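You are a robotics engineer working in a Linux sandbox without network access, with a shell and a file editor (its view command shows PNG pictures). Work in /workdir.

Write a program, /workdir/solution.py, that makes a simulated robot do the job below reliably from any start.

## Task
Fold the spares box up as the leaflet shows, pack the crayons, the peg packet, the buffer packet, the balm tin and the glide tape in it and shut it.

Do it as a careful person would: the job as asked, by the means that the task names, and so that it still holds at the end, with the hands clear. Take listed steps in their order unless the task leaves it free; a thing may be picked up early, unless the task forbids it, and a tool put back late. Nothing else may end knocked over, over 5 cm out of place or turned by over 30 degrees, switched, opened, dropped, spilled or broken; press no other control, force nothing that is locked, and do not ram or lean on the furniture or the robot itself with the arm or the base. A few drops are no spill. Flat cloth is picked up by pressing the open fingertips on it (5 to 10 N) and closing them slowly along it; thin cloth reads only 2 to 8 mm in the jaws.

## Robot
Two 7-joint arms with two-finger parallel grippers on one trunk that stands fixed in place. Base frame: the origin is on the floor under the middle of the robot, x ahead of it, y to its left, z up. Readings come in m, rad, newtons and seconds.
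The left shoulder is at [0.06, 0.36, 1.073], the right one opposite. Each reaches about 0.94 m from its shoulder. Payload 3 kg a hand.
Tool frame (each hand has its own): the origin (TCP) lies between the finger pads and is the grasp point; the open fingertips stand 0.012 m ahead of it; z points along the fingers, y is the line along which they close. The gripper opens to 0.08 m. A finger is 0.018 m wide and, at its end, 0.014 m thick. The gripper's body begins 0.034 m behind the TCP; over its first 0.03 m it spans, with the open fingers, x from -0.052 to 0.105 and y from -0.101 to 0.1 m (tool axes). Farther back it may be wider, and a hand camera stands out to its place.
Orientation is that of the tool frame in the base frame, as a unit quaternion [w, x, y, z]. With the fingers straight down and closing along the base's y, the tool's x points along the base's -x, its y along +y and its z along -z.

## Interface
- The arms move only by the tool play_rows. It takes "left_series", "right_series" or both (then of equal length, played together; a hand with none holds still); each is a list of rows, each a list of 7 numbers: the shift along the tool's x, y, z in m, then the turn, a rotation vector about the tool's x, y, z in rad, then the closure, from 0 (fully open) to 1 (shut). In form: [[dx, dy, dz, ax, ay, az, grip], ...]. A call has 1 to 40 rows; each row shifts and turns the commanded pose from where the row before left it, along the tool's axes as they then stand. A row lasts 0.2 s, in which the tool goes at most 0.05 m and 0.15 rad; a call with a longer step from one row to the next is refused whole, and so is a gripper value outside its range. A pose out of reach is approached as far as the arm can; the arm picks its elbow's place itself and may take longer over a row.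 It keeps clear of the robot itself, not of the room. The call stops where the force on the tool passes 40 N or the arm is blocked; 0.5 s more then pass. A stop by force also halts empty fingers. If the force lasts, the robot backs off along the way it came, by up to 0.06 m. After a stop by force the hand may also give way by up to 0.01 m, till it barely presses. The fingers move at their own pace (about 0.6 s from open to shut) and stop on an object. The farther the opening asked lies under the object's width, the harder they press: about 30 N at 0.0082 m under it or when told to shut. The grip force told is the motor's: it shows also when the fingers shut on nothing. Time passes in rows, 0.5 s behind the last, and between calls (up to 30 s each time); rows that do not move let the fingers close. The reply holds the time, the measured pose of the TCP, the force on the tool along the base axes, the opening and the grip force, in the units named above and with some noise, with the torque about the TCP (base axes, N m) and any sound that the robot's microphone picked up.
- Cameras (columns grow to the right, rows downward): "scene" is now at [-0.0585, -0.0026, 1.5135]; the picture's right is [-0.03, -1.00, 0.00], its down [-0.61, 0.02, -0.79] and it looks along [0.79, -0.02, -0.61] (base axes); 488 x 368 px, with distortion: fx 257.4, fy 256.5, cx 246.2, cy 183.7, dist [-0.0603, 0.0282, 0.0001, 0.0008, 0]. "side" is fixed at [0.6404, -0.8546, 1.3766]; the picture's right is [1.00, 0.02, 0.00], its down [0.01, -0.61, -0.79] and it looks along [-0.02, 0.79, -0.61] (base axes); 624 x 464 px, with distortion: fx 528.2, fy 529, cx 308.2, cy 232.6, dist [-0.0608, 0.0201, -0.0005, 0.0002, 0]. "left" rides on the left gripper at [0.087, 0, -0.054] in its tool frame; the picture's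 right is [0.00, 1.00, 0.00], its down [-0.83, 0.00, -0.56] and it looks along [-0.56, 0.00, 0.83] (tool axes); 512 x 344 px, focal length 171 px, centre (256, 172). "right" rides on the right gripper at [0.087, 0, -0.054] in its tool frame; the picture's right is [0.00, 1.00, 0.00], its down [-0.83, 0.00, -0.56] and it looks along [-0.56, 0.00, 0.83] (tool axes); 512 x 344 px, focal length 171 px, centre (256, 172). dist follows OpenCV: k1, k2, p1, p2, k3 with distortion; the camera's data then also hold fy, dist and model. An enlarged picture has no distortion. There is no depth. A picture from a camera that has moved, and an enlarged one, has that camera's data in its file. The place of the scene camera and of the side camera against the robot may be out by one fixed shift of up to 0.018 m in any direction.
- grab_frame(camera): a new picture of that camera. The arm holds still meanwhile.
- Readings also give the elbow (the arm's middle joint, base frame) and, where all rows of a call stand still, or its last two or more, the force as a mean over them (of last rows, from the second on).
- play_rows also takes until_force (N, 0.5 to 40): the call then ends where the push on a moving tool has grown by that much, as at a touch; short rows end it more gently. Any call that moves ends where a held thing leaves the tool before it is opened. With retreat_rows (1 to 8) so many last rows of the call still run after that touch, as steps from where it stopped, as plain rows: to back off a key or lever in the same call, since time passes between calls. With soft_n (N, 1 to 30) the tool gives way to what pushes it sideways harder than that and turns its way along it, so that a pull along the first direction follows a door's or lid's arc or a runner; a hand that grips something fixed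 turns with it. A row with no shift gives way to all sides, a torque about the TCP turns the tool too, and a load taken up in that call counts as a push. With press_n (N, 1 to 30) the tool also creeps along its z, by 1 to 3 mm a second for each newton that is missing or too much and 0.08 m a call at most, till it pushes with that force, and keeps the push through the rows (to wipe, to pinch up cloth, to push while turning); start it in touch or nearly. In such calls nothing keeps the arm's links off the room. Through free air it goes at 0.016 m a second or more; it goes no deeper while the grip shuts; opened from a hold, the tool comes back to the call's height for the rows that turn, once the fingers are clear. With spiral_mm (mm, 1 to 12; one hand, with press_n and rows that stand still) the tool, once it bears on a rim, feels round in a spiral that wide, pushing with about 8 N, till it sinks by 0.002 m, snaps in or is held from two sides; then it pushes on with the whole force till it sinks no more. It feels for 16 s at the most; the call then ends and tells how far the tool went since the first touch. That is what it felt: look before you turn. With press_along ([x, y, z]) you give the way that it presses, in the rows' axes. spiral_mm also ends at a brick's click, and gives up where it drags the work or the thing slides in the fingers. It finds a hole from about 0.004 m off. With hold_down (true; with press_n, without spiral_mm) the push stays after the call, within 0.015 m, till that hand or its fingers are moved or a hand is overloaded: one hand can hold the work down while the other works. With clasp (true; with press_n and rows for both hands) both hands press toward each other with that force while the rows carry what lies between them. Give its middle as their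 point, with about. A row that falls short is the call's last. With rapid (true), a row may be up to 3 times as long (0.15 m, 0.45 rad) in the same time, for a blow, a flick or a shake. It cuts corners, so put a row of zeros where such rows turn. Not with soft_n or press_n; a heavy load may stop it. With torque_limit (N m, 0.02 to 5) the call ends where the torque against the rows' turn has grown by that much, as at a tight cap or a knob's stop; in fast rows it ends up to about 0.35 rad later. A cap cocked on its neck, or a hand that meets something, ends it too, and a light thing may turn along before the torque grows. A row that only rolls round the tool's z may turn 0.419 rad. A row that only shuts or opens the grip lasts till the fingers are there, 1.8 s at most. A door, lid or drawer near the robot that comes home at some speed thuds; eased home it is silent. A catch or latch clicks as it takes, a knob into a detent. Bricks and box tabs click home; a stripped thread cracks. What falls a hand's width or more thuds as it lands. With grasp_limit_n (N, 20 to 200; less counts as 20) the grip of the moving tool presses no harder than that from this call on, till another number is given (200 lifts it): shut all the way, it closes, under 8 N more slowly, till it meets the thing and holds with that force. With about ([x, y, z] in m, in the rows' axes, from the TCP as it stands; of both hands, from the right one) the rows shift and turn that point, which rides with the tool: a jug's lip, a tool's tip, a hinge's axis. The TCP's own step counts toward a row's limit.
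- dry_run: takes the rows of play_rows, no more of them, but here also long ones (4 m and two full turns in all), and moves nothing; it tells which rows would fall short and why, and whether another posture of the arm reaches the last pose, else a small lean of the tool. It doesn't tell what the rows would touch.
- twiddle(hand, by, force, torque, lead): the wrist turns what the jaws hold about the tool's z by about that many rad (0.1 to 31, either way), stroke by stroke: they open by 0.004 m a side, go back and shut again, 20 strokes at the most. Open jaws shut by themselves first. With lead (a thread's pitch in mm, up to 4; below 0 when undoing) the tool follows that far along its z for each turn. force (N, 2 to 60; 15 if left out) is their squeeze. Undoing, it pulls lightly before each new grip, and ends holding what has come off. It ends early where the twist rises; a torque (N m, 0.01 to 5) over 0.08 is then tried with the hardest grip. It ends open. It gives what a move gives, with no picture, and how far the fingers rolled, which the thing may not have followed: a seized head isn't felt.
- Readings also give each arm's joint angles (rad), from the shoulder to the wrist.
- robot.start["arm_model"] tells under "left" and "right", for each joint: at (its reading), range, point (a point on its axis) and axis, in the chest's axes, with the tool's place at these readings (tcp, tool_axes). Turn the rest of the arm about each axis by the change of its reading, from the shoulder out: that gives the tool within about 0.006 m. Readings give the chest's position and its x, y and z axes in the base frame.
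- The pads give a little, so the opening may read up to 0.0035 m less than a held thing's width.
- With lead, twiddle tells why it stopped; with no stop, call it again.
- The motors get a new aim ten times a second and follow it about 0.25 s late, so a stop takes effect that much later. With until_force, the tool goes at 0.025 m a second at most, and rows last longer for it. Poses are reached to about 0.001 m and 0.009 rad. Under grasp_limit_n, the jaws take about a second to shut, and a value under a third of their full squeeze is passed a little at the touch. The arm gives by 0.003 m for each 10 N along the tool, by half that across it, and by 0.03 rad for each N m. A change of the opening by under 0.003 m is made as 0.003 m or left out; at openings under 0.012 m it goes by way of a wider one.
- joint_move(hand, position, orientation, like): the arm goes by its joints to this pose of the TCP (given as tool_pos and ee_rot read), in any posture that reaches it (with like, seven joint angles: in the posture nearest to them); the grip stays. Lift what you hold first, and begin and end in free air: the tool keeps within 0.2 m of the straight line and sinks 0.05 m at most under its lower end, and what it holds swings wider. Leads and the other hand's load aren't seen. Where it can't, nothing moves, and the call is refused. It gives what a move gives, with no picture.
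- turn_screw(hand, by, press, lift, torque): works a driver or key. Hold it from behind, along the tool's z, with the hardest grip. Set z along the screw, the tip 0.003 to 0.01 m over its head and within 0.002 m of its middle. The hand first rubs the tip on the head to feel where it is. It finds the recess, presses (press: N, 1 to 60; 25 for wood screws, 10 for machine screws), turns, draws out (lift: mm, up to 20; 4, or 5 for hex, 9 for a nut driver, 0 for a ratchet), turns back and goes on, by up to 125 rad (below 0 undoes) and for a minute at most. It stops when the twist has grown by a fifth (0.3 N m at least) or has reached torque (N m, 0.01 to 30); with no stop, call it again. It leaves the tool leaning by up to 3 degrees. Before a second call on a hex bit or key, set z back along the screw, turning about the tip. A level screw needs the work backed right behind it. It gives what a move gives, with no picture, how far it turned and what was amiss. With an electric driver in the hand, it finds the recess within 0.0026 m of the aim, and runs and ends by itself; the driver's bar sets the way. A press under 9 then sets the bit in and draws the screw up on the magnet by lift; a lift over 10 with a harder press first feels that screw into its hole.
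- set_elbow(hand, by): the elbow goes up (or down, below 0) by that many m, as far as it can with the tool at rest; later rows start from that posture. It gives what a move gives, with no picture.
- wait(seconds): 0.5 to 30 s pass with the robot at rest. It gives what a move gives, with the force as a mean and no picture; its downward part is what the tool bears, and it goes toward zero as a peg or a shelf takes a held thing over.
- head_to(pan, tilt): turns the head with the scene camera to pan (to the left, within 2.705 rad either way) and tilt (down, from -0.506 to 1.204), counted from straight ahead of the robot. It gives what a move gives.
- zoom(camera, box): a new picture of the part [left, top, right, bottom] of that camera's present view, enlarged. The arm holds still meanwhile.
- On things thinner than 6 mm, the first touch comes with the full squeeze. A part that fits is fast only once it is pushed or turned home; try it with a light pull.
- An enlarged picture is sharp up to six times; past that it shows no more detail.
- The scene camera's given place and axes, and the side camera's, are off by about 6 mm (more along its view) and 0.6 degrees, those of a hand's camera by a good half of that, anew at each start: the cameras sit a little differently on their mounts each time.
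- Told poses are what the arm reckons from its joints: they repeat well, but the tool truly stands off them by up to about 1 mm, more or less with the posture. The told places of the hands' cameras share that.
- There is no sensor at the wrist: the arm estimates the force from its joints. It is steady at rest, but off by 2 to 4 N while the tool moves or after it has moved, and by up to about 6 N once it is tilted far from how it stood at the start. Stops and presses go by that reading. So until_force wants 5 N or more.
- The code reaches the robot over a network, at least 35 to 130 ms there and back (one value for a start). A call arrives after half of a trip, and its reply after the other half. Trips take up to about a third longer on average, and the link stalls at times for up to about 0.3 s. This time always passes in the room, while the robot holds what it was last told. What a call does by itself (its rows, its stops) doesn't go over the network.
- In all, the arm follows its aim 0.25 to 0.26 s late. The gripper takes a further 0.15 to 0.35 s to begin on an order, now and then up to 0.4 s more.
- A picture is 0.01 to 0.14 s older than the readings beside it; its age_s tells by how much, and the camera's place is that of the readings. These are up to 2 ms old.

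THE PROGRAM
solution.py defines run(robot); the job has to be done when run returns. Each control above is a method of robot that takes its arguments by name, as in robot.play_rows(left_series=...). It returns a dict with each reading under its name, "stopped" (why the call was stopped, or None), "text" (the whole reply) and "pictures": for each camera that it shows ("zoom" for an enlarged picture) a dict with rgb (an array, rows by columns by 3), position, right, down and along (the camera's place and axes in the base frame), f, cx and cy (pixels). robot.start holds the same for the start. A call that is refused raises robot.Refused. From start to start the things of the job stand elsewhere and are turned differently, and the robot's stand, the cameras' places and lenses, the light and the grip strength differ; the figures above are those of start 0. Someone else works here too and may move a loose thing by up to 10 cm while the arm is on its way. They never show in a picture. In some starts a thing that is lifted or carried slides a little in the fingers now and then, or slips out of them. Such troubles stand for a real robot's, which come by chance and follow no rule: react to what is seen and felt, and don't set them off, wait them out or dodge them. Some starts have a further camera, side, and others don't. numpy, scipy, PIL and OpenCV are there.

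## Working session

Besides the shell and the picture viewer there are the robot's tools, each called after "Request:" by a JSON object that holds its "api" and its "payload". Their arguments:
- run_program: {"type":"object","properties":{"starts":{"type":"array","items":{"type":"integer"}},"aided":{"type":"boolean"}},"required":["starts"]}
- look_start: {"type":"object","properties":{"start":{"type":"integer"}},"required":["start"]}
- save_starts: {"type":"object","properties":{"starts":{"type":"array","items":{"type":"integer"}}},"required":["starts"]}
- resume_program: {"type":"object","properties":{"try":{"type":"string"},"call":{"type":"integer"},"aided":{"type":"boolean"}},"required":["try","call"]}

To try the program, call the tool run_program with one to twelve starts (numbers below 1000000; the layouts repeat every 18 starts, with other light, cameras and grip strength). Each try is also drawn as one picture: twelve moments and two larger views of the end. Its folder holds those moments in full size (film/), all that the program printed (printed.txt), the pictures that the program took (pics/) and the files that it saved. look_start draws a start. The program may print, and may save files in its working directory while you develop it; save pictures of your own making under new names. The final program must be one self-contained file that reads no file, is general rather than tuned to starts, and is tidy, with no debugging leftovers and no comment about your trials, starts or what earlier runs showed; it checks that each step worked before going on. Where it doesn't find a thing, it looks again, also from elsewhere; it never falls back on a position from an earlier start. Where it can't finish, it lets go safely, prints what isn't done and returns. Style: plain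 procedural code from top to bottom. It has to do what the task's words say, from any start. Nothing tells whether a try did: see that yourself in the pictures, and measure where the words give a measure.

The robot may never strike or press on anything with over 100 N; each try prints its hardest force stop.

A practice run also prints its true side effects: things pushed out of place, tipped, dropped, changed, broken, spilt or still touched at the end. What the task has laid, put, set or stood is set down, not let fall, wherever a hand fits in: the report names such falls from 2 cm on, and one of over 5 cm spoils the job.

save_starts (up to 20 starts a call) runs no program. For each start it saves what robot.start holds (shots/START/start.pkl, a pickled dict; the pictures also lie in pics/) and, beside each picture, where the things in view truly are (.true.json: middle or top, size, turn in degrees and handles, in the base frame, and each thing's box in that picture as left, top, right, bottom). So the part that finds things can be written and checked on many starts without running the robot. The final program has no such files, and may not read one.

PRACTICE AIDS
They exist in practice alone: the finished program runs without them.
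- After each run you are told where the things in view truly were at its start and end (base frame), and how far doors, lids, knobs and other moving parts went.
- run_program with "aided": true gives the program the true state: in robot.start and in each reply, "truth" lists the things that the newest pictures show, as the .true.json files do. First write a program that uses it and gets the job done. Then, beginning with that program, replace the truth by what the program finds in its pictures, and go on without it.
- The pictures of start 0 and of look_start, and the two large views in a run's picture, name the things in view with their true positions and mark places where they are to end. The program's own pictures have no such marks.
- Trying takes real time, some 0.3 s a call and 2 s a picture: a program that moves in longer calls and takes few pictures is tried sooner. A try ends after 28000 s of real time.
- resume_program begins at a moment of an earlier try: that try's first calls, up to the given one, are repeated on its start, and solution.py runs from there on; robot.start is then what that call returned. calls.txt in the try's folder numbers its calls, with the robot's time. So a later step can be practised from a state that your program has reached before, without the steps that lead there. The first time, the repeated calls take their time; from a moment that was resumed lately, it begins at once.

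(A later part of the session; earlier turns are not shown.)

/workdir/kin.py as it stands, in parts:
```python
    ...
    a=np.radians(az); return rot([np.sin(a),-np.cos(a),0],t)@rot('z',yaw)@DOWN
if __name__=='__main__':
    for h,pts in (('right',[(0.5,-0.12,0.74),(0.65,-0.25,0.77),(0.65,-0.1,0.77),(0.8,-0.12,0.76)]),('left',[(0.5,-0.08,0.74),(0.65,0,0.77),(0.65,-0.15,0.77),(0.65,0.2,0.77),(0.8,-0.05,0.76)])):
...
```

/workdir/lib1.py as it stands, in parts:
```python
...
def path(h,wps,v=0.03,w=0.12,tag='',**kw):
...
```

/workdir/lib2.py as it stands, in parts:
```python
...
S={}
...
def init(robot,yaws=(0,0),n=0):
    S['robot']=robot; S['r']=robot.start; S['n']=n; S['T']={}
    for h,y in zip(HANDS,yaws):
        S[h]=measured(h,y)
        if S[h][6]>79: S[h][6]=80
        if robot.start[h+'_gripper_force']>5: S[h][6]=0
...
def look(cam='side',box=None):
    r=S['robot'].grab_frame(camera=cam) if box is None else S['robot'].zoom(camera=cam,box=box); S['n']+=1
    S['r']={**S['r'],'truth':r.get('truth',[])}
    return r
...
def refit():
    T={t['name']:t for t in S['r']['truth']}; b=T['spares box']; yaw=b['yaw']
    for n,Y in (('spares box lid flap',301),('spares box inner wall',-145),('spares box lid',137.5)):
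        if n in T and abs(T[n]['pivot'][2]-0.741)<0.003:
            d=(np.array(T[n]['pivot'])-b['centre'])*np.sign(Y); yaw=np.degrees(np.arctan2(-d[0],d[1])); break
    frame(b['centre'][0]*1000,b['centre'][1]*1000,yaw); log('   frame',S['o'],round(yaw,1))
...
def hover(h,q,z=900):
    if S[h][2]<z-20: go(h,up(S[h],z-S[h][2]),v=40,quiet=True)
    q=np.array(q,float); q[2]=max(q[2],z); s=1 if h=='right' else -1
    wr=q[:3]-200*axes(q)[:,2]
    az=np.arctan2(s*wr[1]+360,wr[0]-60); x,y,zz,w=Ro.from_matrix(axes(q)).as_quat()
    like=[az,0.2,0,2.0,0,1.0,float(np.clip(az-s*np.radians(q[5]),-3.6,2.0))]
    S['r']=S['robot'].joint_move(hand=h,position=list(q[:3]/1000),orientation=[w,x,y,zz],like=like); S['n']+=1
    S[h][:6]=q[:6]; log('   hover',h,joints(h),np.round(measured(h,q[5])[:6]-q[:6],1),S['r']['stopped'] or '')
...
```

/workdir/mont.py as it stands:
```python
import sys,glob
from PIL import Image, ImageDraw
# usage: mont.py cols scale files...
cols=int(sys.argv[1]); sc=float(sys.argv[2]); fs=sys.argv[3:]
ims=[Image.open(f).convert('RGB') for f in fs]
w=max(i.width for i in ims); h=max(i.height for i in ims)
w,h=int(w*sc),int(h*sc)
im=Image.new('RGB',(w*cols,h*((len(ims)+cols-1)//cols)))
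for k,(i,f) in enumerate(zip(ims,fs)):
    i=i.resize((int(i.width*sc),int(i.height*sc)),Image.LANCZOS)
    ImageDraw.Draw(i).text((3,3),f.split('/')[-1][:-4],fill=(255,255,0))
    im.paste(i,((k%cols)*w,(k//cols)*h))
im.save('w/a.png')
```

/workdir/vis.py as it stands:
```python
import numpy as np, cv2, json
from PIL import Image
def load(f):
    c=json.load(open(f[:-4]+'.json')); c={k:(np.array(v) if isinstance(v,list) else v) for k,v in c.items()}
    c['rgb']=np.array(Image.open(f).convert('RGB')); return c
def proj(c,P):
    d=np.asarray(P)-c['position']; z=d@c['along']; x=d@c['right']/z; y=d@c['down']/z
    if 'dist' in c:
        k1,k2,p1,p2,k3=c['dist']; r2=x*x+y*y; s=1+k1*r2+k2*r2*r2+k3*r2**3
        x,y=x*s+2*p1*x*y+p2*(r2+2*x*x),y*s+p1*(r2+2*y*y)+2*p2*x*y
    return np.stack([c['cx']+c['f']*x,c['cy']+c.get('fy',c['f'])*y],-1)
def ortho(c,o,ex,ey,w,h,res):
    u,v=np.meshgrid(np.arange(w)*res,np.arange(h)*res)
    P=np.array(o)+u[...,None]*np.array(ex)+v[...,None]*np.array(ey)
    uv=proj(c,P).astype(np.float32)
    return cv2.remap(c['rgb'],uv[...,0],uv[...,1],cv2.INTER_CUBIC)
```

Request:
{"api": "run_program", "payload": {"starts": [2,12,11], "aided": true}}

```text
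start 2: the program crashed; ended at 12 s after 10 calls; force stops 0; side effects: none; picture: runs/053_start2/film.png
truly, at the start (base frame, m): spares box middle [0.697, -0.125, 0.741], turned 2.0 degrees; crayons middle [0.639, 0.299, 0.749], turned 6.0 degrees; spares box inside top [0.697, -0.123, 0.743], turned 2.0 degrees; peg packet middle [0.811, 0.279, 0.75], turned -116.0 degrees; buffer packet middle [0.607, -0.393, 0.749], turned -69.0 degrees; balm tin middle [0.718, -0.372, 0.75], turned -72.0 degrees; glide tape middle [0.816, -0.428, 0.749], turned -102.0 degrees; spares box lid flap middle [0.688, 0.197, 0.741], turned to 0.0 degrees (shut 90.0, open 0.0); spares box lid middle [0.691, 0.094, 0.741], turned to 0.0 degrees (shut 90.0, open 0.0); spares box left lid wing middle [0.579, 0.094, 0.741], turned to 0.0 degrees (shut 90.0, open 0.0); spares box right lid wing middle [0.802, 0.101, 0.741], turned to 0.0 degrees (shut 90.0, open 0.0); spares box left front ear middle [0.578, -0.241, 0.741], turned to -0.0 degrees (shut 90.0, open 0.0); spares box back wall middle [0.694, -0.013, 0.741], turned to -0.0 degrees (shut 90.0, open 0.0); spares box left back ear middle [0.572, -0.017, 0.741], turned to 0.0 degrees (shut 90.0, open 0.0); spares box right back ear middle [0.816, -0.01, 0.741], turned to 0.0 degrees (shut 90.0, open 0.0); spares box inner wall middle [0.702, -0.294, 0.741], turned to -0.0 degrees (shut 90.0, open 0.0)
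truly, at the end (base frame, m): spares box middle [0.697, -0.125, 0.741], turned 2.0 degrees; crayons middle [0.639, 0.299, 0.749], turned 6.0 degrees; spares box inside top [0.697, -0.123, 0.743], turned 2.0 degrees; peg packet middle [0.811, 0.279, 0.75], turned -116.0 degrees; buffer packet middle [0.607, -0.393, 0.749], turned -69.0 degrees; balm tin middle [0.718, -0.372, 0.75], turned -72.0 degrees; glide tape middle [0.816, -0.428, 0.749], turned -102.0 degrees; spares box right side middle [0.819, -0.121, 0.741], turned to 0.0 degrees (shut 90.0, open 0.0); spares box front wall middle [0.7, -0.237, 0.741], turned to -0.0 degrees (shut 90.0, open 0.0); spares box back wall middle [0.694, -0.013, 0.741], turned to -0.0 degrees (shut 90.0, open 0.0); spares box left side middle [0.575, -0.128, 0.741], turned to 0.0 degrees (shut 90.0, open 0.0); spares box wall top middle [0.701, -0.266, 0.741], turned to -0.0 degrees (shut 90.0, open 0.0); spares box right front ear middle [0.822, -0.234, 0.741], turned to -0.0 degrees (shut 90.0, open 0.0); spares box right back ear middle [0.816, -0.01, 0.741], turned to 0.0 degrees (shut 90.0, open 0.0); spares box inner wall middle [0.702, -0.294, 0.741], turned to -0.0 degrees (shut 90.0, open 0.0); spares box left front ear middle [0.578, -0.241, 0.741], turned to -0.0 degrees (shut 90.0, open 0.0)
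truly, parts that move: spares box lid flap turns from 90 (shut) to 0 (open) degrees: 0 at the start, 0 to 0 on the way, 0 at the end; spares box lid turns from 90 (shut) to 0 (open) degrees: 0 at the start, 0 to 0 on the way, 0 at the end; spares box left lid wing turns from 90 (shut) to 0 (open) degrees: 0 at the start, 0 to 0 on the way, 0 at the end; spares box right lid wing turns from 90 (shut) to 0 (open) degrees: 0 at the start, 0 to 0 on the way, 0 at the end; spares box left front ear turns from 90 (shut) to 0 (open) degrees: -0 at the start, -0 to -0 on the way, -0 at the end; spares box back wall turns from 90 (shut) to 0 (open) degrees: -0 at the start, -0 to -0 on the way, -0 at the end; spares box left back ear turns from 90 (shut) to 0 (open) degrees: 0 at the start, 0 to 0 on the way, 0 at the end; spares box right back ear turns from 90 (shut) to 0 (open) degrees: 0 at the start, 0 to 0 on the way, 0 at the end
Traceback (most recent call last):
  File "solution.py", line 124, in run
    hover(h,at(P,lean,yaw,80)); r=look(h)
    ~~~~~^^^^^^^^^^^^^^^^^^^^^
  File "solution.py", line 112, in hover
    S['r']=S['robot'].joint_move(hand=h,position=list(q[:3]/1000),orientation=[w,x,y,zz],like=like); S['n']+=1
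           ~~~~~~~~~~~~~~~~~~~~~^^^^^^^^^^^^^^^^^^^^^^^^^^^^^^^^^^^^^^^^^^^^^^^^^^^^^^^^^^^^^^^^^^^
Refused: it found no way there; nothing moved

start 12: the program crashed; ended at 12 s after 10 calls; force stops 0; side effects: none; picture: runs/053_start12/film.png
truly, at the start (base frame, m): spares box middle [0.714, -0.144, 0.741], turned 10.0 degrees; crayons middle [0.655, 0.335, 0.749], turned -45.0 degrees; spares box inside top [0.714, -0.143, 0.743], turned 10.0 degrees; peg packet middle [0.798, 0.313, 0.75], turned -80.0 degrees; buffer packet middle [0.588, -0.353, 0.749], turned -112.0 degrees; balm tin middle [0.719, -0.42, 0.75], turned -82.0 degrees; glide tape middle [0.914, -0.308, 0.749], turned -84.0 degrees; spares box left front ear middle [0.613, -0.276, 0.741], turned to -0.0 degrees (shut 90.0, open 0.0); spares box lid flap middle [0.66, 0.173, 0.741], turned to 0.0 degrees (shut 90.0, open 0.0); spares box lid middle [0.678, 0.072, 0.741], turned to 0.0 degrees (shut 90.0, open 0.0); spares box left lid wing middle [0.567, 0.056, 0.741], turned to 0.0 degrees (shut 90.0, open 0.0); spares box left side middle [0.594, -0.165, 0.741], turned to 0.0 degrees (shut 90.0, open 0.0); spares box right lid wing middle [0.787, 0.094, 0.741], turned to 0.0 degrees (shut 90.0, open 0.0); spares box back wall middle [0.696, -0.034, 0.741], turned to -0.0 degrees (shut 90.0, open 0.0); spares box left back ear middle [0.575, -0.054, 0.741], turned to 0.0 degrees (shut 90.0, open 0.0); spares box front wall middle [0.733, -0.255, 0.741], turned to -0.0 degrees (shut 90.0, open 0.0)
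truly, at the end (base frame, m): spares box middle [0.714, -0.144, 0.741], turned 10.0 degrees; crayons middle [0.655, 0.335, 0.749], turned -45.0 degrees; spares box inside top [0.714, -0.143, 0.743], turned 10.0 degrees; peg packet middle [0.798, 0.313, 0.75], turned -80.0 degrees; buffer packet middle [0.588, -0.353, 0.749], turned -112.0 degrees; balm tin middle [0.719, -0.42, 0.75], turned -82.0 degrees; glide tape middle [0.914, -0.308, 0.749], turned -84.0 degrees; spares box right side middle [0.835, -0.124, 0.741], turned to 0.0 degrees (shut 90.0, open 0.0); spares box front wall middle [0.733, -0.255, 0.741], turned to -0.0 degrees (shut 90.0, open 0.0); spares box back wall middle [0.696, -0.034, 0.741], turned to -0.0 degrees (shut 90.0, open 0.0); spares box left side middle [0.594, -0.165, 0.741], turned to 0.0 degrees (shut 90.0, open 0.0); spares box wall top middle [0.738, -0.283, 0.741], turned to -0.0 degrees (shut 90.0, open 0.0); spares box right back ear middle [0.816, -0.014, 0.741], turned to 0.0 degrees (shut 90.0, open 0.0); spares box right front ear middle [0.853, -0.235, 0.741], turned to -0.0 degrees (shut 90.0, open 0.0); spares box inner wall middle [0.743, -0.311, 0.741], turned to -0.0 degrees (shut 90.0, open 0.0); spares box left back ear middle [0.575, -0.054, 0.741], turned to 0.0 degrees (shut 90.0, open 0.0)
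truly, parts that move: spares box left front ear turns from 90 (shut) to 0 (open) degrees: -0 at the start, -0 to -0 on the way, -0 at the end; spares box lid flap turns from 90 (shut) to 0 (open) degrees: 0 at the start, 0 to 0 on the way, 0 at the end; spares box lid turns from 90 (shut) to 0 (open) degrees: 0 at the start, 0 to 0 on the way, 0 at the end; spares box left lid wing turns from 90 (shut) to 0 (open) degrees: 0 at the start, 0 to 0 on the way, 0 at the end; spares box left side turns from 90 (shut) to 0 (open) degrees: 0 at the start, 0 to 0 on the way, 0 at the end; spares box right lid wing turns from 90 (shut) to 0 (open) degrees: 0 at the start, 0 to 0 on the way, 0 at the end; spares box back wall turns from 90 (shut) to 0 (open) degrees: -0 at the start, -0 to -0 on the way, -0 at the end; spares box left back ear turns from 90 (shut) to 0 (open) degrees: 0 at the start, 0 to 0 on the way, 0 at the end
Traceback (most recent call last):
  File "solution.py", line 124, in run
    hover(h,at(P,lean,yaw,80)); r=look(h)
    ~~~~~^^^^^^^^^^^^^^^^^^^^^
  File "solution.py", line 112, in hover
    S['r']=S['robot'].joint_move(hand=h,position=list(q[:3]/1000),orientation=[w,x,y,zz],like=like); S['n']+=1
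           ~~~~~~~~~~~~~~~~~~~~~^^^^^^^^^^^^^^^^^^^^^^^^^^^^^^^^^^^^^^^^^^^^^^^^^^^^^^^^^^^^^^^^^^^
Refused: it found no way there; nothing moved

start 11: the program crashed; ended at 31 s after 19 calls; force stops 0; side effects: none; picture: runs/053_start11/film.png
truly, at the start (base frame, m): spares box middle [0.668, -0.16, 0.741], turned -16.0 degrees; crayons middle [0.639, 0.289, 0.749], turned -32.0 degrees; spares box inside top [0.668, -0.158, 0.743], turned -16.0 degrees; peg packet middle [0.804, 0.228, 0.75], turned -54.0 degrees; buffer packet middle [0.622, -0.429, 0.749], turned -99.0 degrees; balm tin middle [0.744, -0.441, 0.75], turned -74.0 degrees; glide tape middle [0.84, -0.312, 0.749], turned -58.0 degrees; spares box left lid wing middle [0.623, 0.085, 0.741], turned to 0.0 degrees (shut 90.0, open 0.0); spares box lid flap middle [0.758, 0.149, 0.741], turned to 0.0 degrees (shut 90.0, open 0.0); spares box inner wall middle [0.62, -0.323, 0.741], turned to -0.0 degrees (shut 90.0, open 0.0); spares box lid middle [0.729, 0.05, 0.741], turned to 0.0 degrees (shut 90.0, open 0.0); spares box wall top middle [0.628, -0.295, 0.741], turned to -0.0 degrees (shut 90.0, open 0.0); spares box front wall middle [0.636, -0.268, 0.741], turned to -0.0 degrees (shut 90.0, open 0.0); spares box left front ear middle [0.519, -0.233, 0.741], turned to -0.0 degrees (shut 90.0, open 0.0); spares box left back ear middle [0.582, -0.018, 0.741], turned to 0.0 degrees (shut 90.0, open 0.0); spares box back wall middle [0.699, -0.052, 0.741], turned to -0.0 degrees (shut 90.0, open 0.0)
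truly, at the end (base frame, m): spares box middle [0.668, -0.16, 0.741], turned -16.0 degrees; crayons middle [0.639, 0.289, 0.749], turned -32.0 degrees; spares box inside top [0.668, -0.158, 0.743], turned -16.0 degrees; peg packet middle [0.804, 0.228, 0.75], turned -54.0 degrees; buffer packet middle [0.622, -0.429, 0.749], turned -99.0 degrees; balm tin middle [0.744, -0.441, 0.75], turned -74.0 degrees; glide tape middle [0.84, -0.312, 0.749], turned -58.0 degrees; spares box back wall middle [0.699, -0.052, 0.741], turned to -0.0 degrees (shut 90.0, open 0.0); spares box lid middle [0.729, 0.05, 0.741], turned to 0.0 degrees (shut 90.0, open 0.0); spares box right back ear middle [0.816, -0.087, 0.741], turned to 0.0 degrees (shut 90.0, open 0.0); spares box right lid wing middle [0.838, 0.022, 0.741], turned to 0.0 degrees (shut 90.0, open 0.0); spares box left back ear middle [0.582, -0.018, 0.741], turned to 0.0 degrees (shut 90.0, open 0.0); spares box left lid wing middle [0.623, 0.085, 0.741], turned to 0.0 degrees (shut 90.0, open 0.0); spares box lid flap middle [0.758, 0.149, 0.741], turned to 0.0 degrees (shut 90.0, open 0.0); spares box right side middle [0.785, -0.195, 0.741], turned to 0.0 degrees (shut 90.0, open 0.0); spares box left side middle [0.55, -0.126, 0.741], turned to 0.0 degrees (shut 90.0, open 0.0)
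truly, parts that move: spares box left lid wing turns from 90 (shut) to 0 (open) degrees: 0 at the start, 0 to 0 on the way, 0 at the end; spares box lid flap turns from 90 (shut) to 0 (open) degrees: 0 at the start, 0 to 0 on the way, 0 at the end; spares box inner wall turns from 90 (shut) to 0 (open) degrees: -0 at the start, -0 to -0 on the way, -0 at the end; spares box lid turns from 90 (shut) to 0 (open) degrees: 0 at the start, 0 to 0 on the way, 0 at the end; spares box wall top turns from 90 (shut) to 0 (open) degrees: -0 at the start, -0 to -0 on the way, -0 at the end; spares box front wall turns from 90 (shut) to 0 (open) degrees: -0 at the start, -0 to -0 on the way, -0 at the end; spares box left front ear turns from 90 (shut) to 0 (open) degrees: -0 at the start, -0 to -0 on the way, -0 at the end; spares box left back ear turns from 90 (shut) to 0 (open) degrees: 0 at the start, 0 to 0 on the way, 0 at the end
Traceback (most recent call last):
  File "solution.py", line 124, in run
    hover(h,at(P,lean,yaw,80)); r=look(h)
    ~~~~~^^^^^^^^^^^^^^^^^^^^^
  File "solution.py", line 112, in hover
    S['r']=S['robot'].joint_move(hand=h,position=list(q[:3]/1000),orientation=[w,x,y,zz],like=like); S['n']+=1
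           ~~~~~~~~~~~~~~~~~~~~~^^^^^^^^^^^^^^^^^^^^^^^^^^^^^^^^^^^^^^^^^^^^^^^^^^^^^^^^^^^^^^^^^^^
Refused: it found no way there; nothing moved
```

```bash
cd /workdir; ls runs | tail -3; ls runs/053*/pics | grep png | tr '\n' ' '; python mont.py 3 0.75 runs/053*/pics/*[te].png
```

```text
053_start11
053_start12
053_start2
000_left.png 000_right.png 000_scene.png 000_side.png 003_scene.png 005_right.png 008_right.png 010_right.png 013_right.png 017_left.png 019_left.png 022_left.png 000_left.png 000_right.png 000_scene.png 000_side.png 003_scene.png 005_right.png 008_right.png 010_right.png 000_left.png 000_right.png 000_scene.png 000_side.png 003_scene.png 005_right.png 008_right.png 010_right.png 
```

View /workdir/w/a.png

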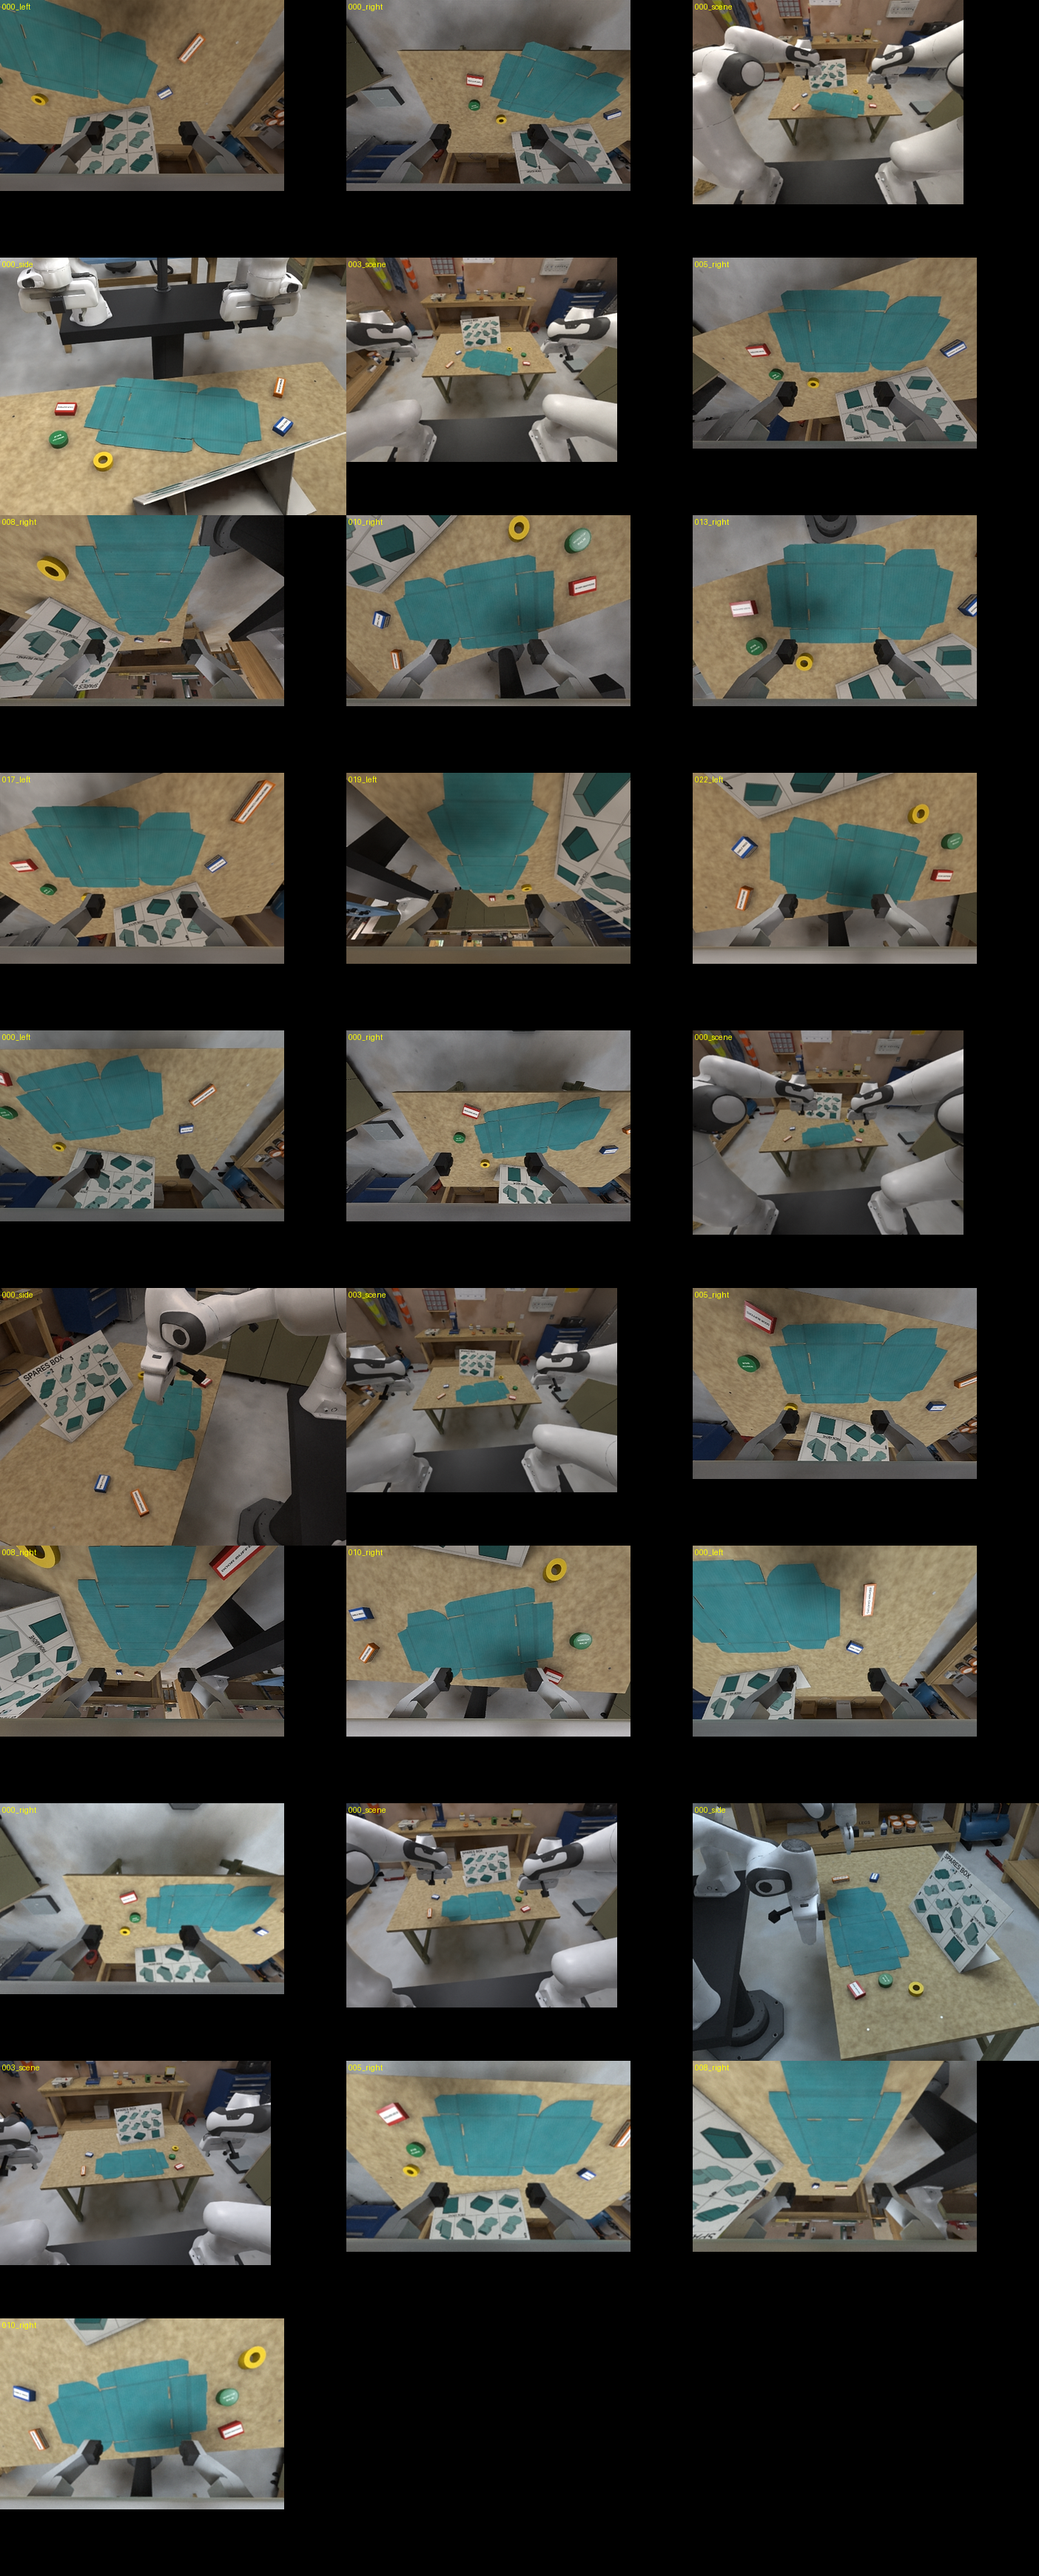

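```bash
cd /workdir; cat lib2.py > solution.py; cat >> solution.py <<'E'
def run(robot):
    init(robot); refit(); ym=S['o'][1]+75
    hover('left',[400,450,1050,0,0,0,80]); hover('right',[400,-450,1050,0,0,0,80]); look('scene')
    for h,s in (('right',1),('left',-1)):
        for k,q in enumerate(([650,ym,960,-12,0,0,80],[650,ym-s*10,1010,0,-s*15,s*90,80],[660,ym,980,15,0,s*165,80],[690,ym-s*130,880,-10,0,0,80])):
            hover(h,q,z=870); r=look(h)
            if k==0 and s==1:
                for x in (80,200,320):
                    for y in (50,140): look(h,[x,y,x+134,y+100])
        hover(h,[400,-450*s,1050,0,0,0,80])
E
```

```text
(no output)
```

Request:
{"api": "run_program", "payload": {"starts": [4], "aided": true}}

```text
start 4: the program ran to its end; ended at 38 s after 27 calls; force stops 0; side effects: none; picture: runs/054_start4/film.png
truly, at the start (base frame, m): spares box middle [0.715, -0.099, 0.741], turned 2.0 degrees; crayons middle [0.679, 0.3, 0.749], turned 12.0 degrees; spares box inside top [0.715, -0.097, 0.743], turned 2.0 degrees; peg packet middle [0.84, 0.289, 0.75], turned -74.0 degrees; buffer packet middle [0.594, -0.396, 0.749], turned -84.0 degrees; balm tin middle [0.715, -0.377, 0.75], turned -99.0 degrees; glide tape middle [0.896, -0.306, 0.749], turned -77.0 degrees; spares box left front ear middle [0.597, -0.215, 0.741], turned to -0.0 degrees (shut 90.0, open 0.0); spares box left lid wing middle [0.595, 0.12, 0.741], turned to 0.0 degrees (shut 90.0, open 0.0); spares box left side middle [0.593, -0.103, 0.741], turned to 0.0 degrees (shut 90.0, open 0.0); spares box lid flap middle [0.703, 0.223, 0.741], turned to 0.0 degrees (shut 90.0, open 0.0); spares box wall top middle [0.72, -0.24, 0.741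], turned to -0.0 degrees (shut 90.0, open 0.0); spares box inner wall middle [0.721, -0.268, 0.741], turned to -0.0 degrees (shut 90.0, open 0.0); spares box front wall middle [0.719, -0.211, 0.741], turned to -0.0 degrees (shut 90.0, open 0.0); spares box lid middle [0.707, 0.121, 0.741], turned to 0.0 degrees (shut 90.0, open 0.0); spares box left back ear middle [0.589, 0.009, 0.741], turned to 0.0 degrees (shut 90.0, open 0.0)
truly, at the end (base frame, m): spares box middle [0.715, -0.099, 0.741], turned 2.0 degrees; crayons middle [0.679, 0.3, 0.749], turned 12.0 degrees; spares box inside top [0.715, -0.097, 0.743], turned 2.0 degrees; peg packet middle [0.84, 0.289, 0.75], turned -74.0 degrees; buffer packet middle [0.594, -0.396, 0.749], turned -84.0 degrees; balm tin middle [0.715, -0.377, 0.75], turned -99.0 degrees; glide tape middle [0.896, -0.306, 0.749], turned -77.0 degrees; spares box left front ear middle [0.597, -0.215, 0.741], turned to -0.0 degrees (shut 90.0, open 0.0)
truly, parts that move: spares box left front ear turns from 90 (shut) to 0 (open) degrees: -0 at the start, -0 to -0 on the way, -0 at the end; spares box left lid wing turns from 90 (shut) to 0 (open) degrees: 0 at the start, 0 to 0 on the way, 0 at the end; spares box left side turns from 90 (shut) to 0 (open) degrees: 0 at the start, 0 to 0 on the way, 0 at the end; spares box lid flap turns from 90 (shut) to 0 (open) degrees: 0 at the start, 0 to 0 on the way, 0 at the end; spares box wall top turns from 90 (shut) to 0 (open) degrees: -0 at the start, -0 to -0 on the way, -0 at the end; spares box inner wall turns from 90 (shut) to 0 (open) degrees: -0 at the start, -0 to -0 on the way, -0 at the end; spares box front wall turns from 90 (shut) to 0 (open) degrees: -0 at the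 start, -0 to -0 on the way, -0 at the end; spares box lid turns from 90 (shut) to 0 (open) degrees: 0 at the start, 0 to 0 on the way, 0 at the end
```

```bash
cd /workdir; ls runs/054*/pics | grep png | tr '\n' ' '; python mont.py 4 0.55 $(ls runs/054*/pics/*t.png | tail -8); cat runs/054*/pics/*zoom.json | head -c 700
```

```text
000_left.png 000_right.png 000_scene.png 000_side.png 003_scene.png 005_right.png 006_zoom.png 007_zoom.png 008_zoom.png 009_zoom.png 010_zoom.png 011_zoom.png 014_right.png 016_right.png 019_right.png 023_left.png 025_left.png 028_left.png 030_left.png {"position": [0.5759, -0.0235, 1.0296], "right": [0.0033, 1.0, -0.0006], "down": [0.925, -0.0029, 0.38], "along": [0.38, -0.0018, -0.925], "f": 588.2, "cx": 631.0, "cy": 419.7, "age_s": 0.053}{"position": [0.5759, -0.0235, 1.0295], "right": [0.0033, 1.0, -0.0006], "down": [0.925, -0.0029, 0.3799], "along": [0.3799, -0.0018, -0.925], "f": 588.2, "cx": 631.0, "cy": 110.1, "age_s": 0.023}{"position": [0.576, -0.0235, 1.0295], "right": [0.0034, 1.0, -0.0006], "down": [0.925, -0.003, 0.3799], "along": [0.3799, -0.0018, -0.925], "f": 588.2, "cx": 218.2, "cy": 419.7, "age_s": 0.026}{"position": [0.5759, -0.0235, 1.0295], "right": [0.0034, 1.0, -0.0006], "down": [0.925, -0.0029, 0.3799], "along": [0
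```

View /workdir/w/a.png

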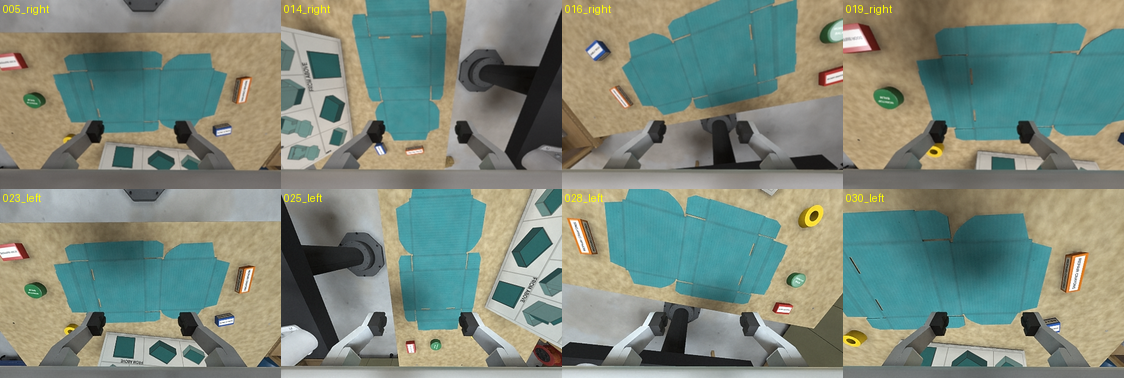

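```bash
cd /workdir; cat > w/cal.py <<'E'
import sys,glob; sys.path.insert(0,'/workdir')
from vis import load
import numpy as np, cv2
from PIL import Image
from scipy.spatial.transform import Rotation as Ro
from scipy.optimize import least_squares
from scipy.ndimage import map_coordinates
np.set_printoptions(precision=2,suppress=True,linewidth=200)
def cam(c,d=np.zeros(6)):
    R=np.array([c['right'],c['down'],c['along']]); U,_,V=np.linalg.svd(R); R=U@V
    return 1000*c['position']+d[:3]@R, Ro.from_rotvec(d[3:],degrees=True).as_matrix()@R
def proj(c,d,P):
    p,R=cam(c,d); Q=(P-p)@R.T
    return Q[...,:2]/Q[...,2:]*c['f']+[c['cx'],c['cy']]
def world(b,P):
    a=np.radians(b[2]); return np.stack([b[0]+P[...,0]*np.cos(a)-P[...,1]*np.sin(a),b[1]+P[...,0]*np.sin(a)+P[...,1]*np.cos(a),0*P[...,0]+b[3]+3],-1)
def samples(E):
    P=[];N=[];I=[]
    for k,(a,b) in enumerate(E):
        a,b=np.array(a,float),np.array(b,float); L=np.linalg.norm(b-a); t=(b-a)/L
        for s in np.arange(4,L-3,4):
            for m in(1,-1): P.append((a+s*t)*[m,1]); N.append(np.array([t[1],-t[0]])*[m,1]); I.append(k)
    return np.array(P),np.array(N),np.array(I)
E=[((60,-194),(85,-194)),((0,-194),(25,-194)),((92,-192),(92,-148)),((100,-140),(125,-140)),((147,-110),(147,-86)),((148,-80),(148,82)),((147,88),(147,112)),((134,200),(134,280)),((87,303),(78,343)),((75,345),(0,345))]
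def edges(c,d,b,P,N,R):
    v=c['v']; u=proj(c,d,world(b,P)); T=proj(c,d,world(b,P+N[:,::-1]*[-1,1]))-u; n=T[:,::-1]*[1,-1]; n/=np.linalg.norm(n,axis=1)[:,None]
    n*=np.sign(((proj(c,d,world(b,P+N))-u)*n).sum(1))[:,None]
    s=np.arange(-R-2,R+2.1,.5); U=u[:,None]+s[:,None]*n[:,None]
    pr=map_coordinates(v,[U[...,1],U[...,0]],order=1,cval=np.nan)
    g=pr[:,:-4]-pr[:,4:]; g=np.nan_to_num(g); k=np.clip(g.argmax(1),2,g.shape[1]-3); i=np.arange(len(k))
    a,m,e=g[i,k-2],g[i,k],g[i,k+2]; off=s[k+2]+np.clip(0.5*(a-e)/(a-2*m+e-1e-9),-1,1)
    ok=(m>15)&~np.isnan(pr).any(1)&(pr[:,0]>20)&(pr[:,-1]<-5)
    return ok,u+off[:,None]*n,n
if __name__=='__main__':
    run=sys.argv[1]; C=[]
    for f in sorted(glob.glob(run+'/pics/*.png')):
        if '000_' in f or 'scene' in f: continue
        c=load(f); I=cv2.GaussianBlur(c['rgb'].astype(np.float32),(0,0),0.7 if 'zoom' not in f else 1.2); c['v']=(I[...,1]+I[...,2])/2-I[...,0]; c['h']=int('left' in f); c['n']=f[-12:]; C.append(c)
    P,N,I=samples(E); x=np.r_[[float(a) for a in sys.argv[2:5]],740,np.zeros(12),np.zeros(len(E)),0,0]
    for R in(8,6,3,2,2):
        ob=[edges(c,x[4+6*c['h']:][:6],x[:4],P+N*x[16:][I][:,None],N,R*(3 if c['f']>300 else 1)) for c in C]
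        def res(x):
            r=[((proj(c,x[4+6*c['h']:][:6],world(x[:4],P+N*x[16:][I][:,None]))+x[-2:]-u)*n).sum(1)[ok] for c,(ok,u,n) in zip(C,ob)]
            return np.concatenate(r+[x[4:16]/np.tile([4,4,4,.4,.4,.4],2)*.3,x[16:-2]*.1,[(x[3]-740)*(0 if len(sys.argv)>5 else 10)],x[-2:]*.01])
        s=least_squares(res,x,loss='soft_l1',f_scale=.3); x=s.x
        print(R,[int(o[0].sum()) for o in ob],round(np.median(abs(s.fun)),2))
    print(x[:4],x[4:10],x[10:16],x[16:-2],x[-2:],sep='\n')
    res=.35; X,Y=np.meshgrid(np.arange(-160,160,res),np.arange(-205,355,res),indexing='ij'); G=world(x[:4],np.stack([X,Y],-1)); out=np.zeros(X.shape+(3,),np.uint8)
    for c in C:
        if c['f']>300:
            u=(proj(c,x[4:10],G)+x[-2:]).astype(np.float32); m=(u>2).all(-1)&(u<np.array(c['rgb'].shape[1::-1])-3).all(-1)
            out[m]=cv2.remap(c['rgb'],u[...,0],u[...,1],cv2.INTER_CUBIC)[m]
    np.save('w/ortho.npy',out)
E
python w/cal.py runs/054_start4 715 -99 2; python w/cal.py runs/054_start4 715 -99 2 free | tail -5; python w/cal.py runs/054_start4 715 -99 2 >/dev/null
python - <<'E'
import numpy as np, cv2
o=np.load('/workdir/w/ortho.npy'); res=.35
o=o[:int(170/res)].copy()
for Y in range(-200,351,10):
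    u=int((Y+205)/res); cv2.line(o,(u,0),(u,6 if Y%50 else 14),(255,0,0),1)
    if Y%50==0: cv2.putText(o,str(Y),(u+2,24),0,.4,(255,0,0))
    for X in range(-150,1,10): o[int((X+160)/res),u]=(255,255,0)
cv2.imwrite('/workdir/w/a.png',o[...,::-1])
E
```

```text
8 [207, 47, 30, 31, 0, 33, 40, 195, 191, 150, 210, 183, 219, 157] 0.15
6 [161, 47, 19, 25, 0, 18, 32, 165, 140, 139, 163, 135, 170, 118] 0.28
3 [186, 44, 30, 32, 0, 25, 31, 169, 177, 143, 196, 166, 194, 147] 0.17
2 [193, 50, 30, 32, 0, 25, 32, 193, 188, 147, 203, 176, 201, 148] 0.17
2 [209, 50, 30, 32, 0, 34, 41, 197, 202, 153, 212, 182, 219, 165] 0.18
[714.66 -97.47   2.18 739.99]
[ 1.75  3.26 -3.2  -0.03 -0.05  0.38]
[-1.31 -1.91  0.78  0.54  0.21 -0.02]
[-0.9  -1.35 -0.19  2.   -1.87 -1.04 -1.94  0.46 -1.47 -0.89]
[-0.14 -0.14]
[714.84 -97.79   2.18 736.08]
[ 1.58  1.86  0.14 -0.03 -0.06  0.38]
[-1.36 -3.25  4.05  0.54  0.2  -0.02]
[-0.93 -1.4  -0.08  1.94 -1.69 -0.86 -1.76  0.64 -1.18 -0.3 ]
[-0.17 -0.14]
```

View /workdir/w/a.png

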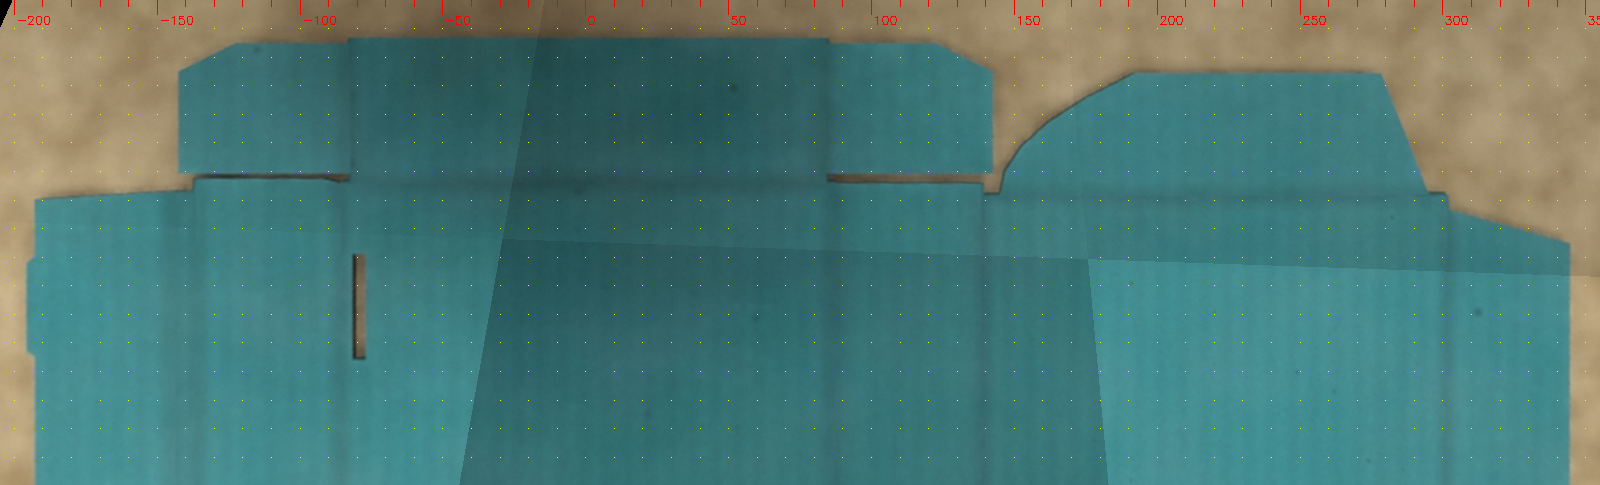

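```bash
cd /workdir; python - <<'E'
import json,glob,numpy as np,collections
np.set_printoptions(precision=1,suppress=True)
D=collections.defaultdict(list)
for s in range(18):
    T={}
    for f in glob.glob(f'shots/{s}/pics/*.true.json'):
        for t in json.load(open(f))['things']: T[t['name']]=t
    b=T['spares box']; c=np.array(b['centre'][:2])
    n=[k for k in('spares box lid flap','spares box lid') if k in T][0]; d=np.array(T[n]['pivot'][:2])-c; a=np.arctan2(-d[0],d[1]); R=np.array([[np.cos(a),np.sin(a)],[-np.sin(a),np.cos(a)]])
    for k,t in T.items():
        if 'pivot' in t: D[k].append(np.r_[R@(np.array(t['pivot'][:2])-c),R@(np.array(t['centre'][:2])-c)]*1000)
for k,v in D.items(): print(k,len(v),np.mean(v,0))
E
```

```text
spares box left lid wing 18 [ -92.   219.3 -111.8  222.6]
spares box left back ear 16 [-122.7   83.1 -122.   111.8]
spares box lid 18 [  0.  137.6   0.  219.3]
spares box left front ear 16 [-122.9  -83.1 -122.  -112.4]
spares box lid flap 17 [ -0.  300.5  -0.1 321.8]
spares box back wall 14 [  0.3  86.5   0.1 112.3]
spares box left side 12 [ -96.4    0.  -122.    -0.1]
spares box inner wall 13 [  -0.2 -144.5   -0.1 -169.5]
spares box wall top 12 [  -0.  -137.7   -0.2 -141.1]
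spares box right lid wing 9 [ 92.3 219.2 111.8 222.7]
spares box right back ear 5 [123.1  83.1 122.4 111.7]
spares box front wall 10 [  -0.2  -86.4   -0.3 -112.4]
spares box right side 1 [ 96.3   0.3 122.4   0.2]
```

```bash
cd /workdir; cat > w/cal2.py <<'E'
from cal import *
E=[((70,-192.8),(88,-192.8)),((0,-192.8),(33,-192.8)),((90.3,-192.8),(93.6,-138)),((97.5,-142.3),(135,-142.3)),((145,-122),(145,-84)),((146.8,-83),(146.8,85)),((145,86),(145,122)),((134.5,193),(134.5,279)),((134.5,279),(92.5,295)),((87,302),(75,344.2)),((75,344.2),(0,344.2))]
P,N,I=samples(E)
for run,b in (('054_start4',(715,-99,2)),('053_start11',(668,-160,-16)),('053_start12',(714,-144,10)),('053_start2',(697,-125,2))):
  for h in('right','left'):
    C=[]
    for f in sorted(glob.glob(f'/workdir/runs/{run}/pics/*{h}.png')):
        if '000_' in f: continue
        c=load(f); I=cv2.GaussianBlur(c['rgb'].astype(np.float32),(0,0),0.7); c['v']=(I[...,1]+I[...,2])/2-I[...,0]; C.append(c)
    if not C: continue
    x=np.r_[b,740,np.zeros(7)]
    for R in(8,6,3,2,2):
        ob=[edges(c,x[4:10],x[:4],P,N,R) for c in C]
        def r1(x,c,o): return (((proj(c,x[4:10],world(x[:4],P))-o[1])*o[2]).sum(1)+x[10])[o[0]]
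        s=least_squares(lambda x:np.concatenate([r1(x,c,o) for c,o in zip(C,ob)]+[x[4:10]/[4,4,4,.4,.4,.4]*.3,[(x[3]-740)*10]]),x,loss='soft_l1',f_scale=.3); x=s.x
    print(run,h,x[:3]-b,x[4:],round(np.median(abs(s.fun)),2),[least_squares(lambda y:r1(np.r_[x[:3]+y,x[3:]],c,o),np.zeros(3),loss='soft_l1',f_scale=.3).x for c,o in zip(C,ob)])
E
cd w; python cal2.py | sed 's/array//g; s/  */ /g'
```

```text
054_start4 right [-0.81 1.43 0.15] [ 2.21 2.82 -3.68 0.05 -0.07 0.38 -0.05] 0.11 [([-0.01, -0.16, 0.01]), ([ 0.11, 0.28, -0.01]), ([-0.06, -0.13, -0.02]), ([-0.03, 0.3 , 0.02])]
054_start4 left [0.57 2.23 0.31] [-0.91 0.34 -0. 0.26 0.13 0.14 0.23] 0.12 [([-0.07, -0.1 , -0. ]), ([ 0.2 , -0.4 , -0.06]), ([-0.05, 0.25, 0.06]), ([-0.03, -0.07, -0.01])]
053_start11 right [-1.61 -0.21 -0.62] [ 0.02 0.11 6.16 0.69 0.02 -0.11 0.13] 0.12 [([ 0.01, 0.14, -0.03]), ([-0.05, -0.38, -0.05]), ([0.01, 0.11, 0.09]), ([0.05, 0.01, 0.01])]
053_start11 left [-2.36 0.91 -0.75] [ 0.93 3.49 -0.5 0.15 -0.08 -0.12 0.12] 0.13 [([-0.02, -0.1 , 0.01]), ([-0.14, 0.07, -0.07]), ([0.03, 0.06, 0.05])]
053_start12 right [-1.17 -0.49 -0.46] [ 1.41 2.08 -2.4 -0.05 0.28 -0.11 0.25] 0.1 [([0. , 0.2 , 0.01]), ([ 0.19, -0.79, -0.05]), ([-0.06, 0.17, 0.04])]
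053_start2 right [-1.3 -0.12 -0.57] [ 1.96 5.31 4.36 0.01 0.05 0.27 -0.04] 0.1 [([0.02, 0.18, 0. ]), ([ 0.06, -0.59, -0.03]), ([-0.04, 0.14, 0.03])]
```

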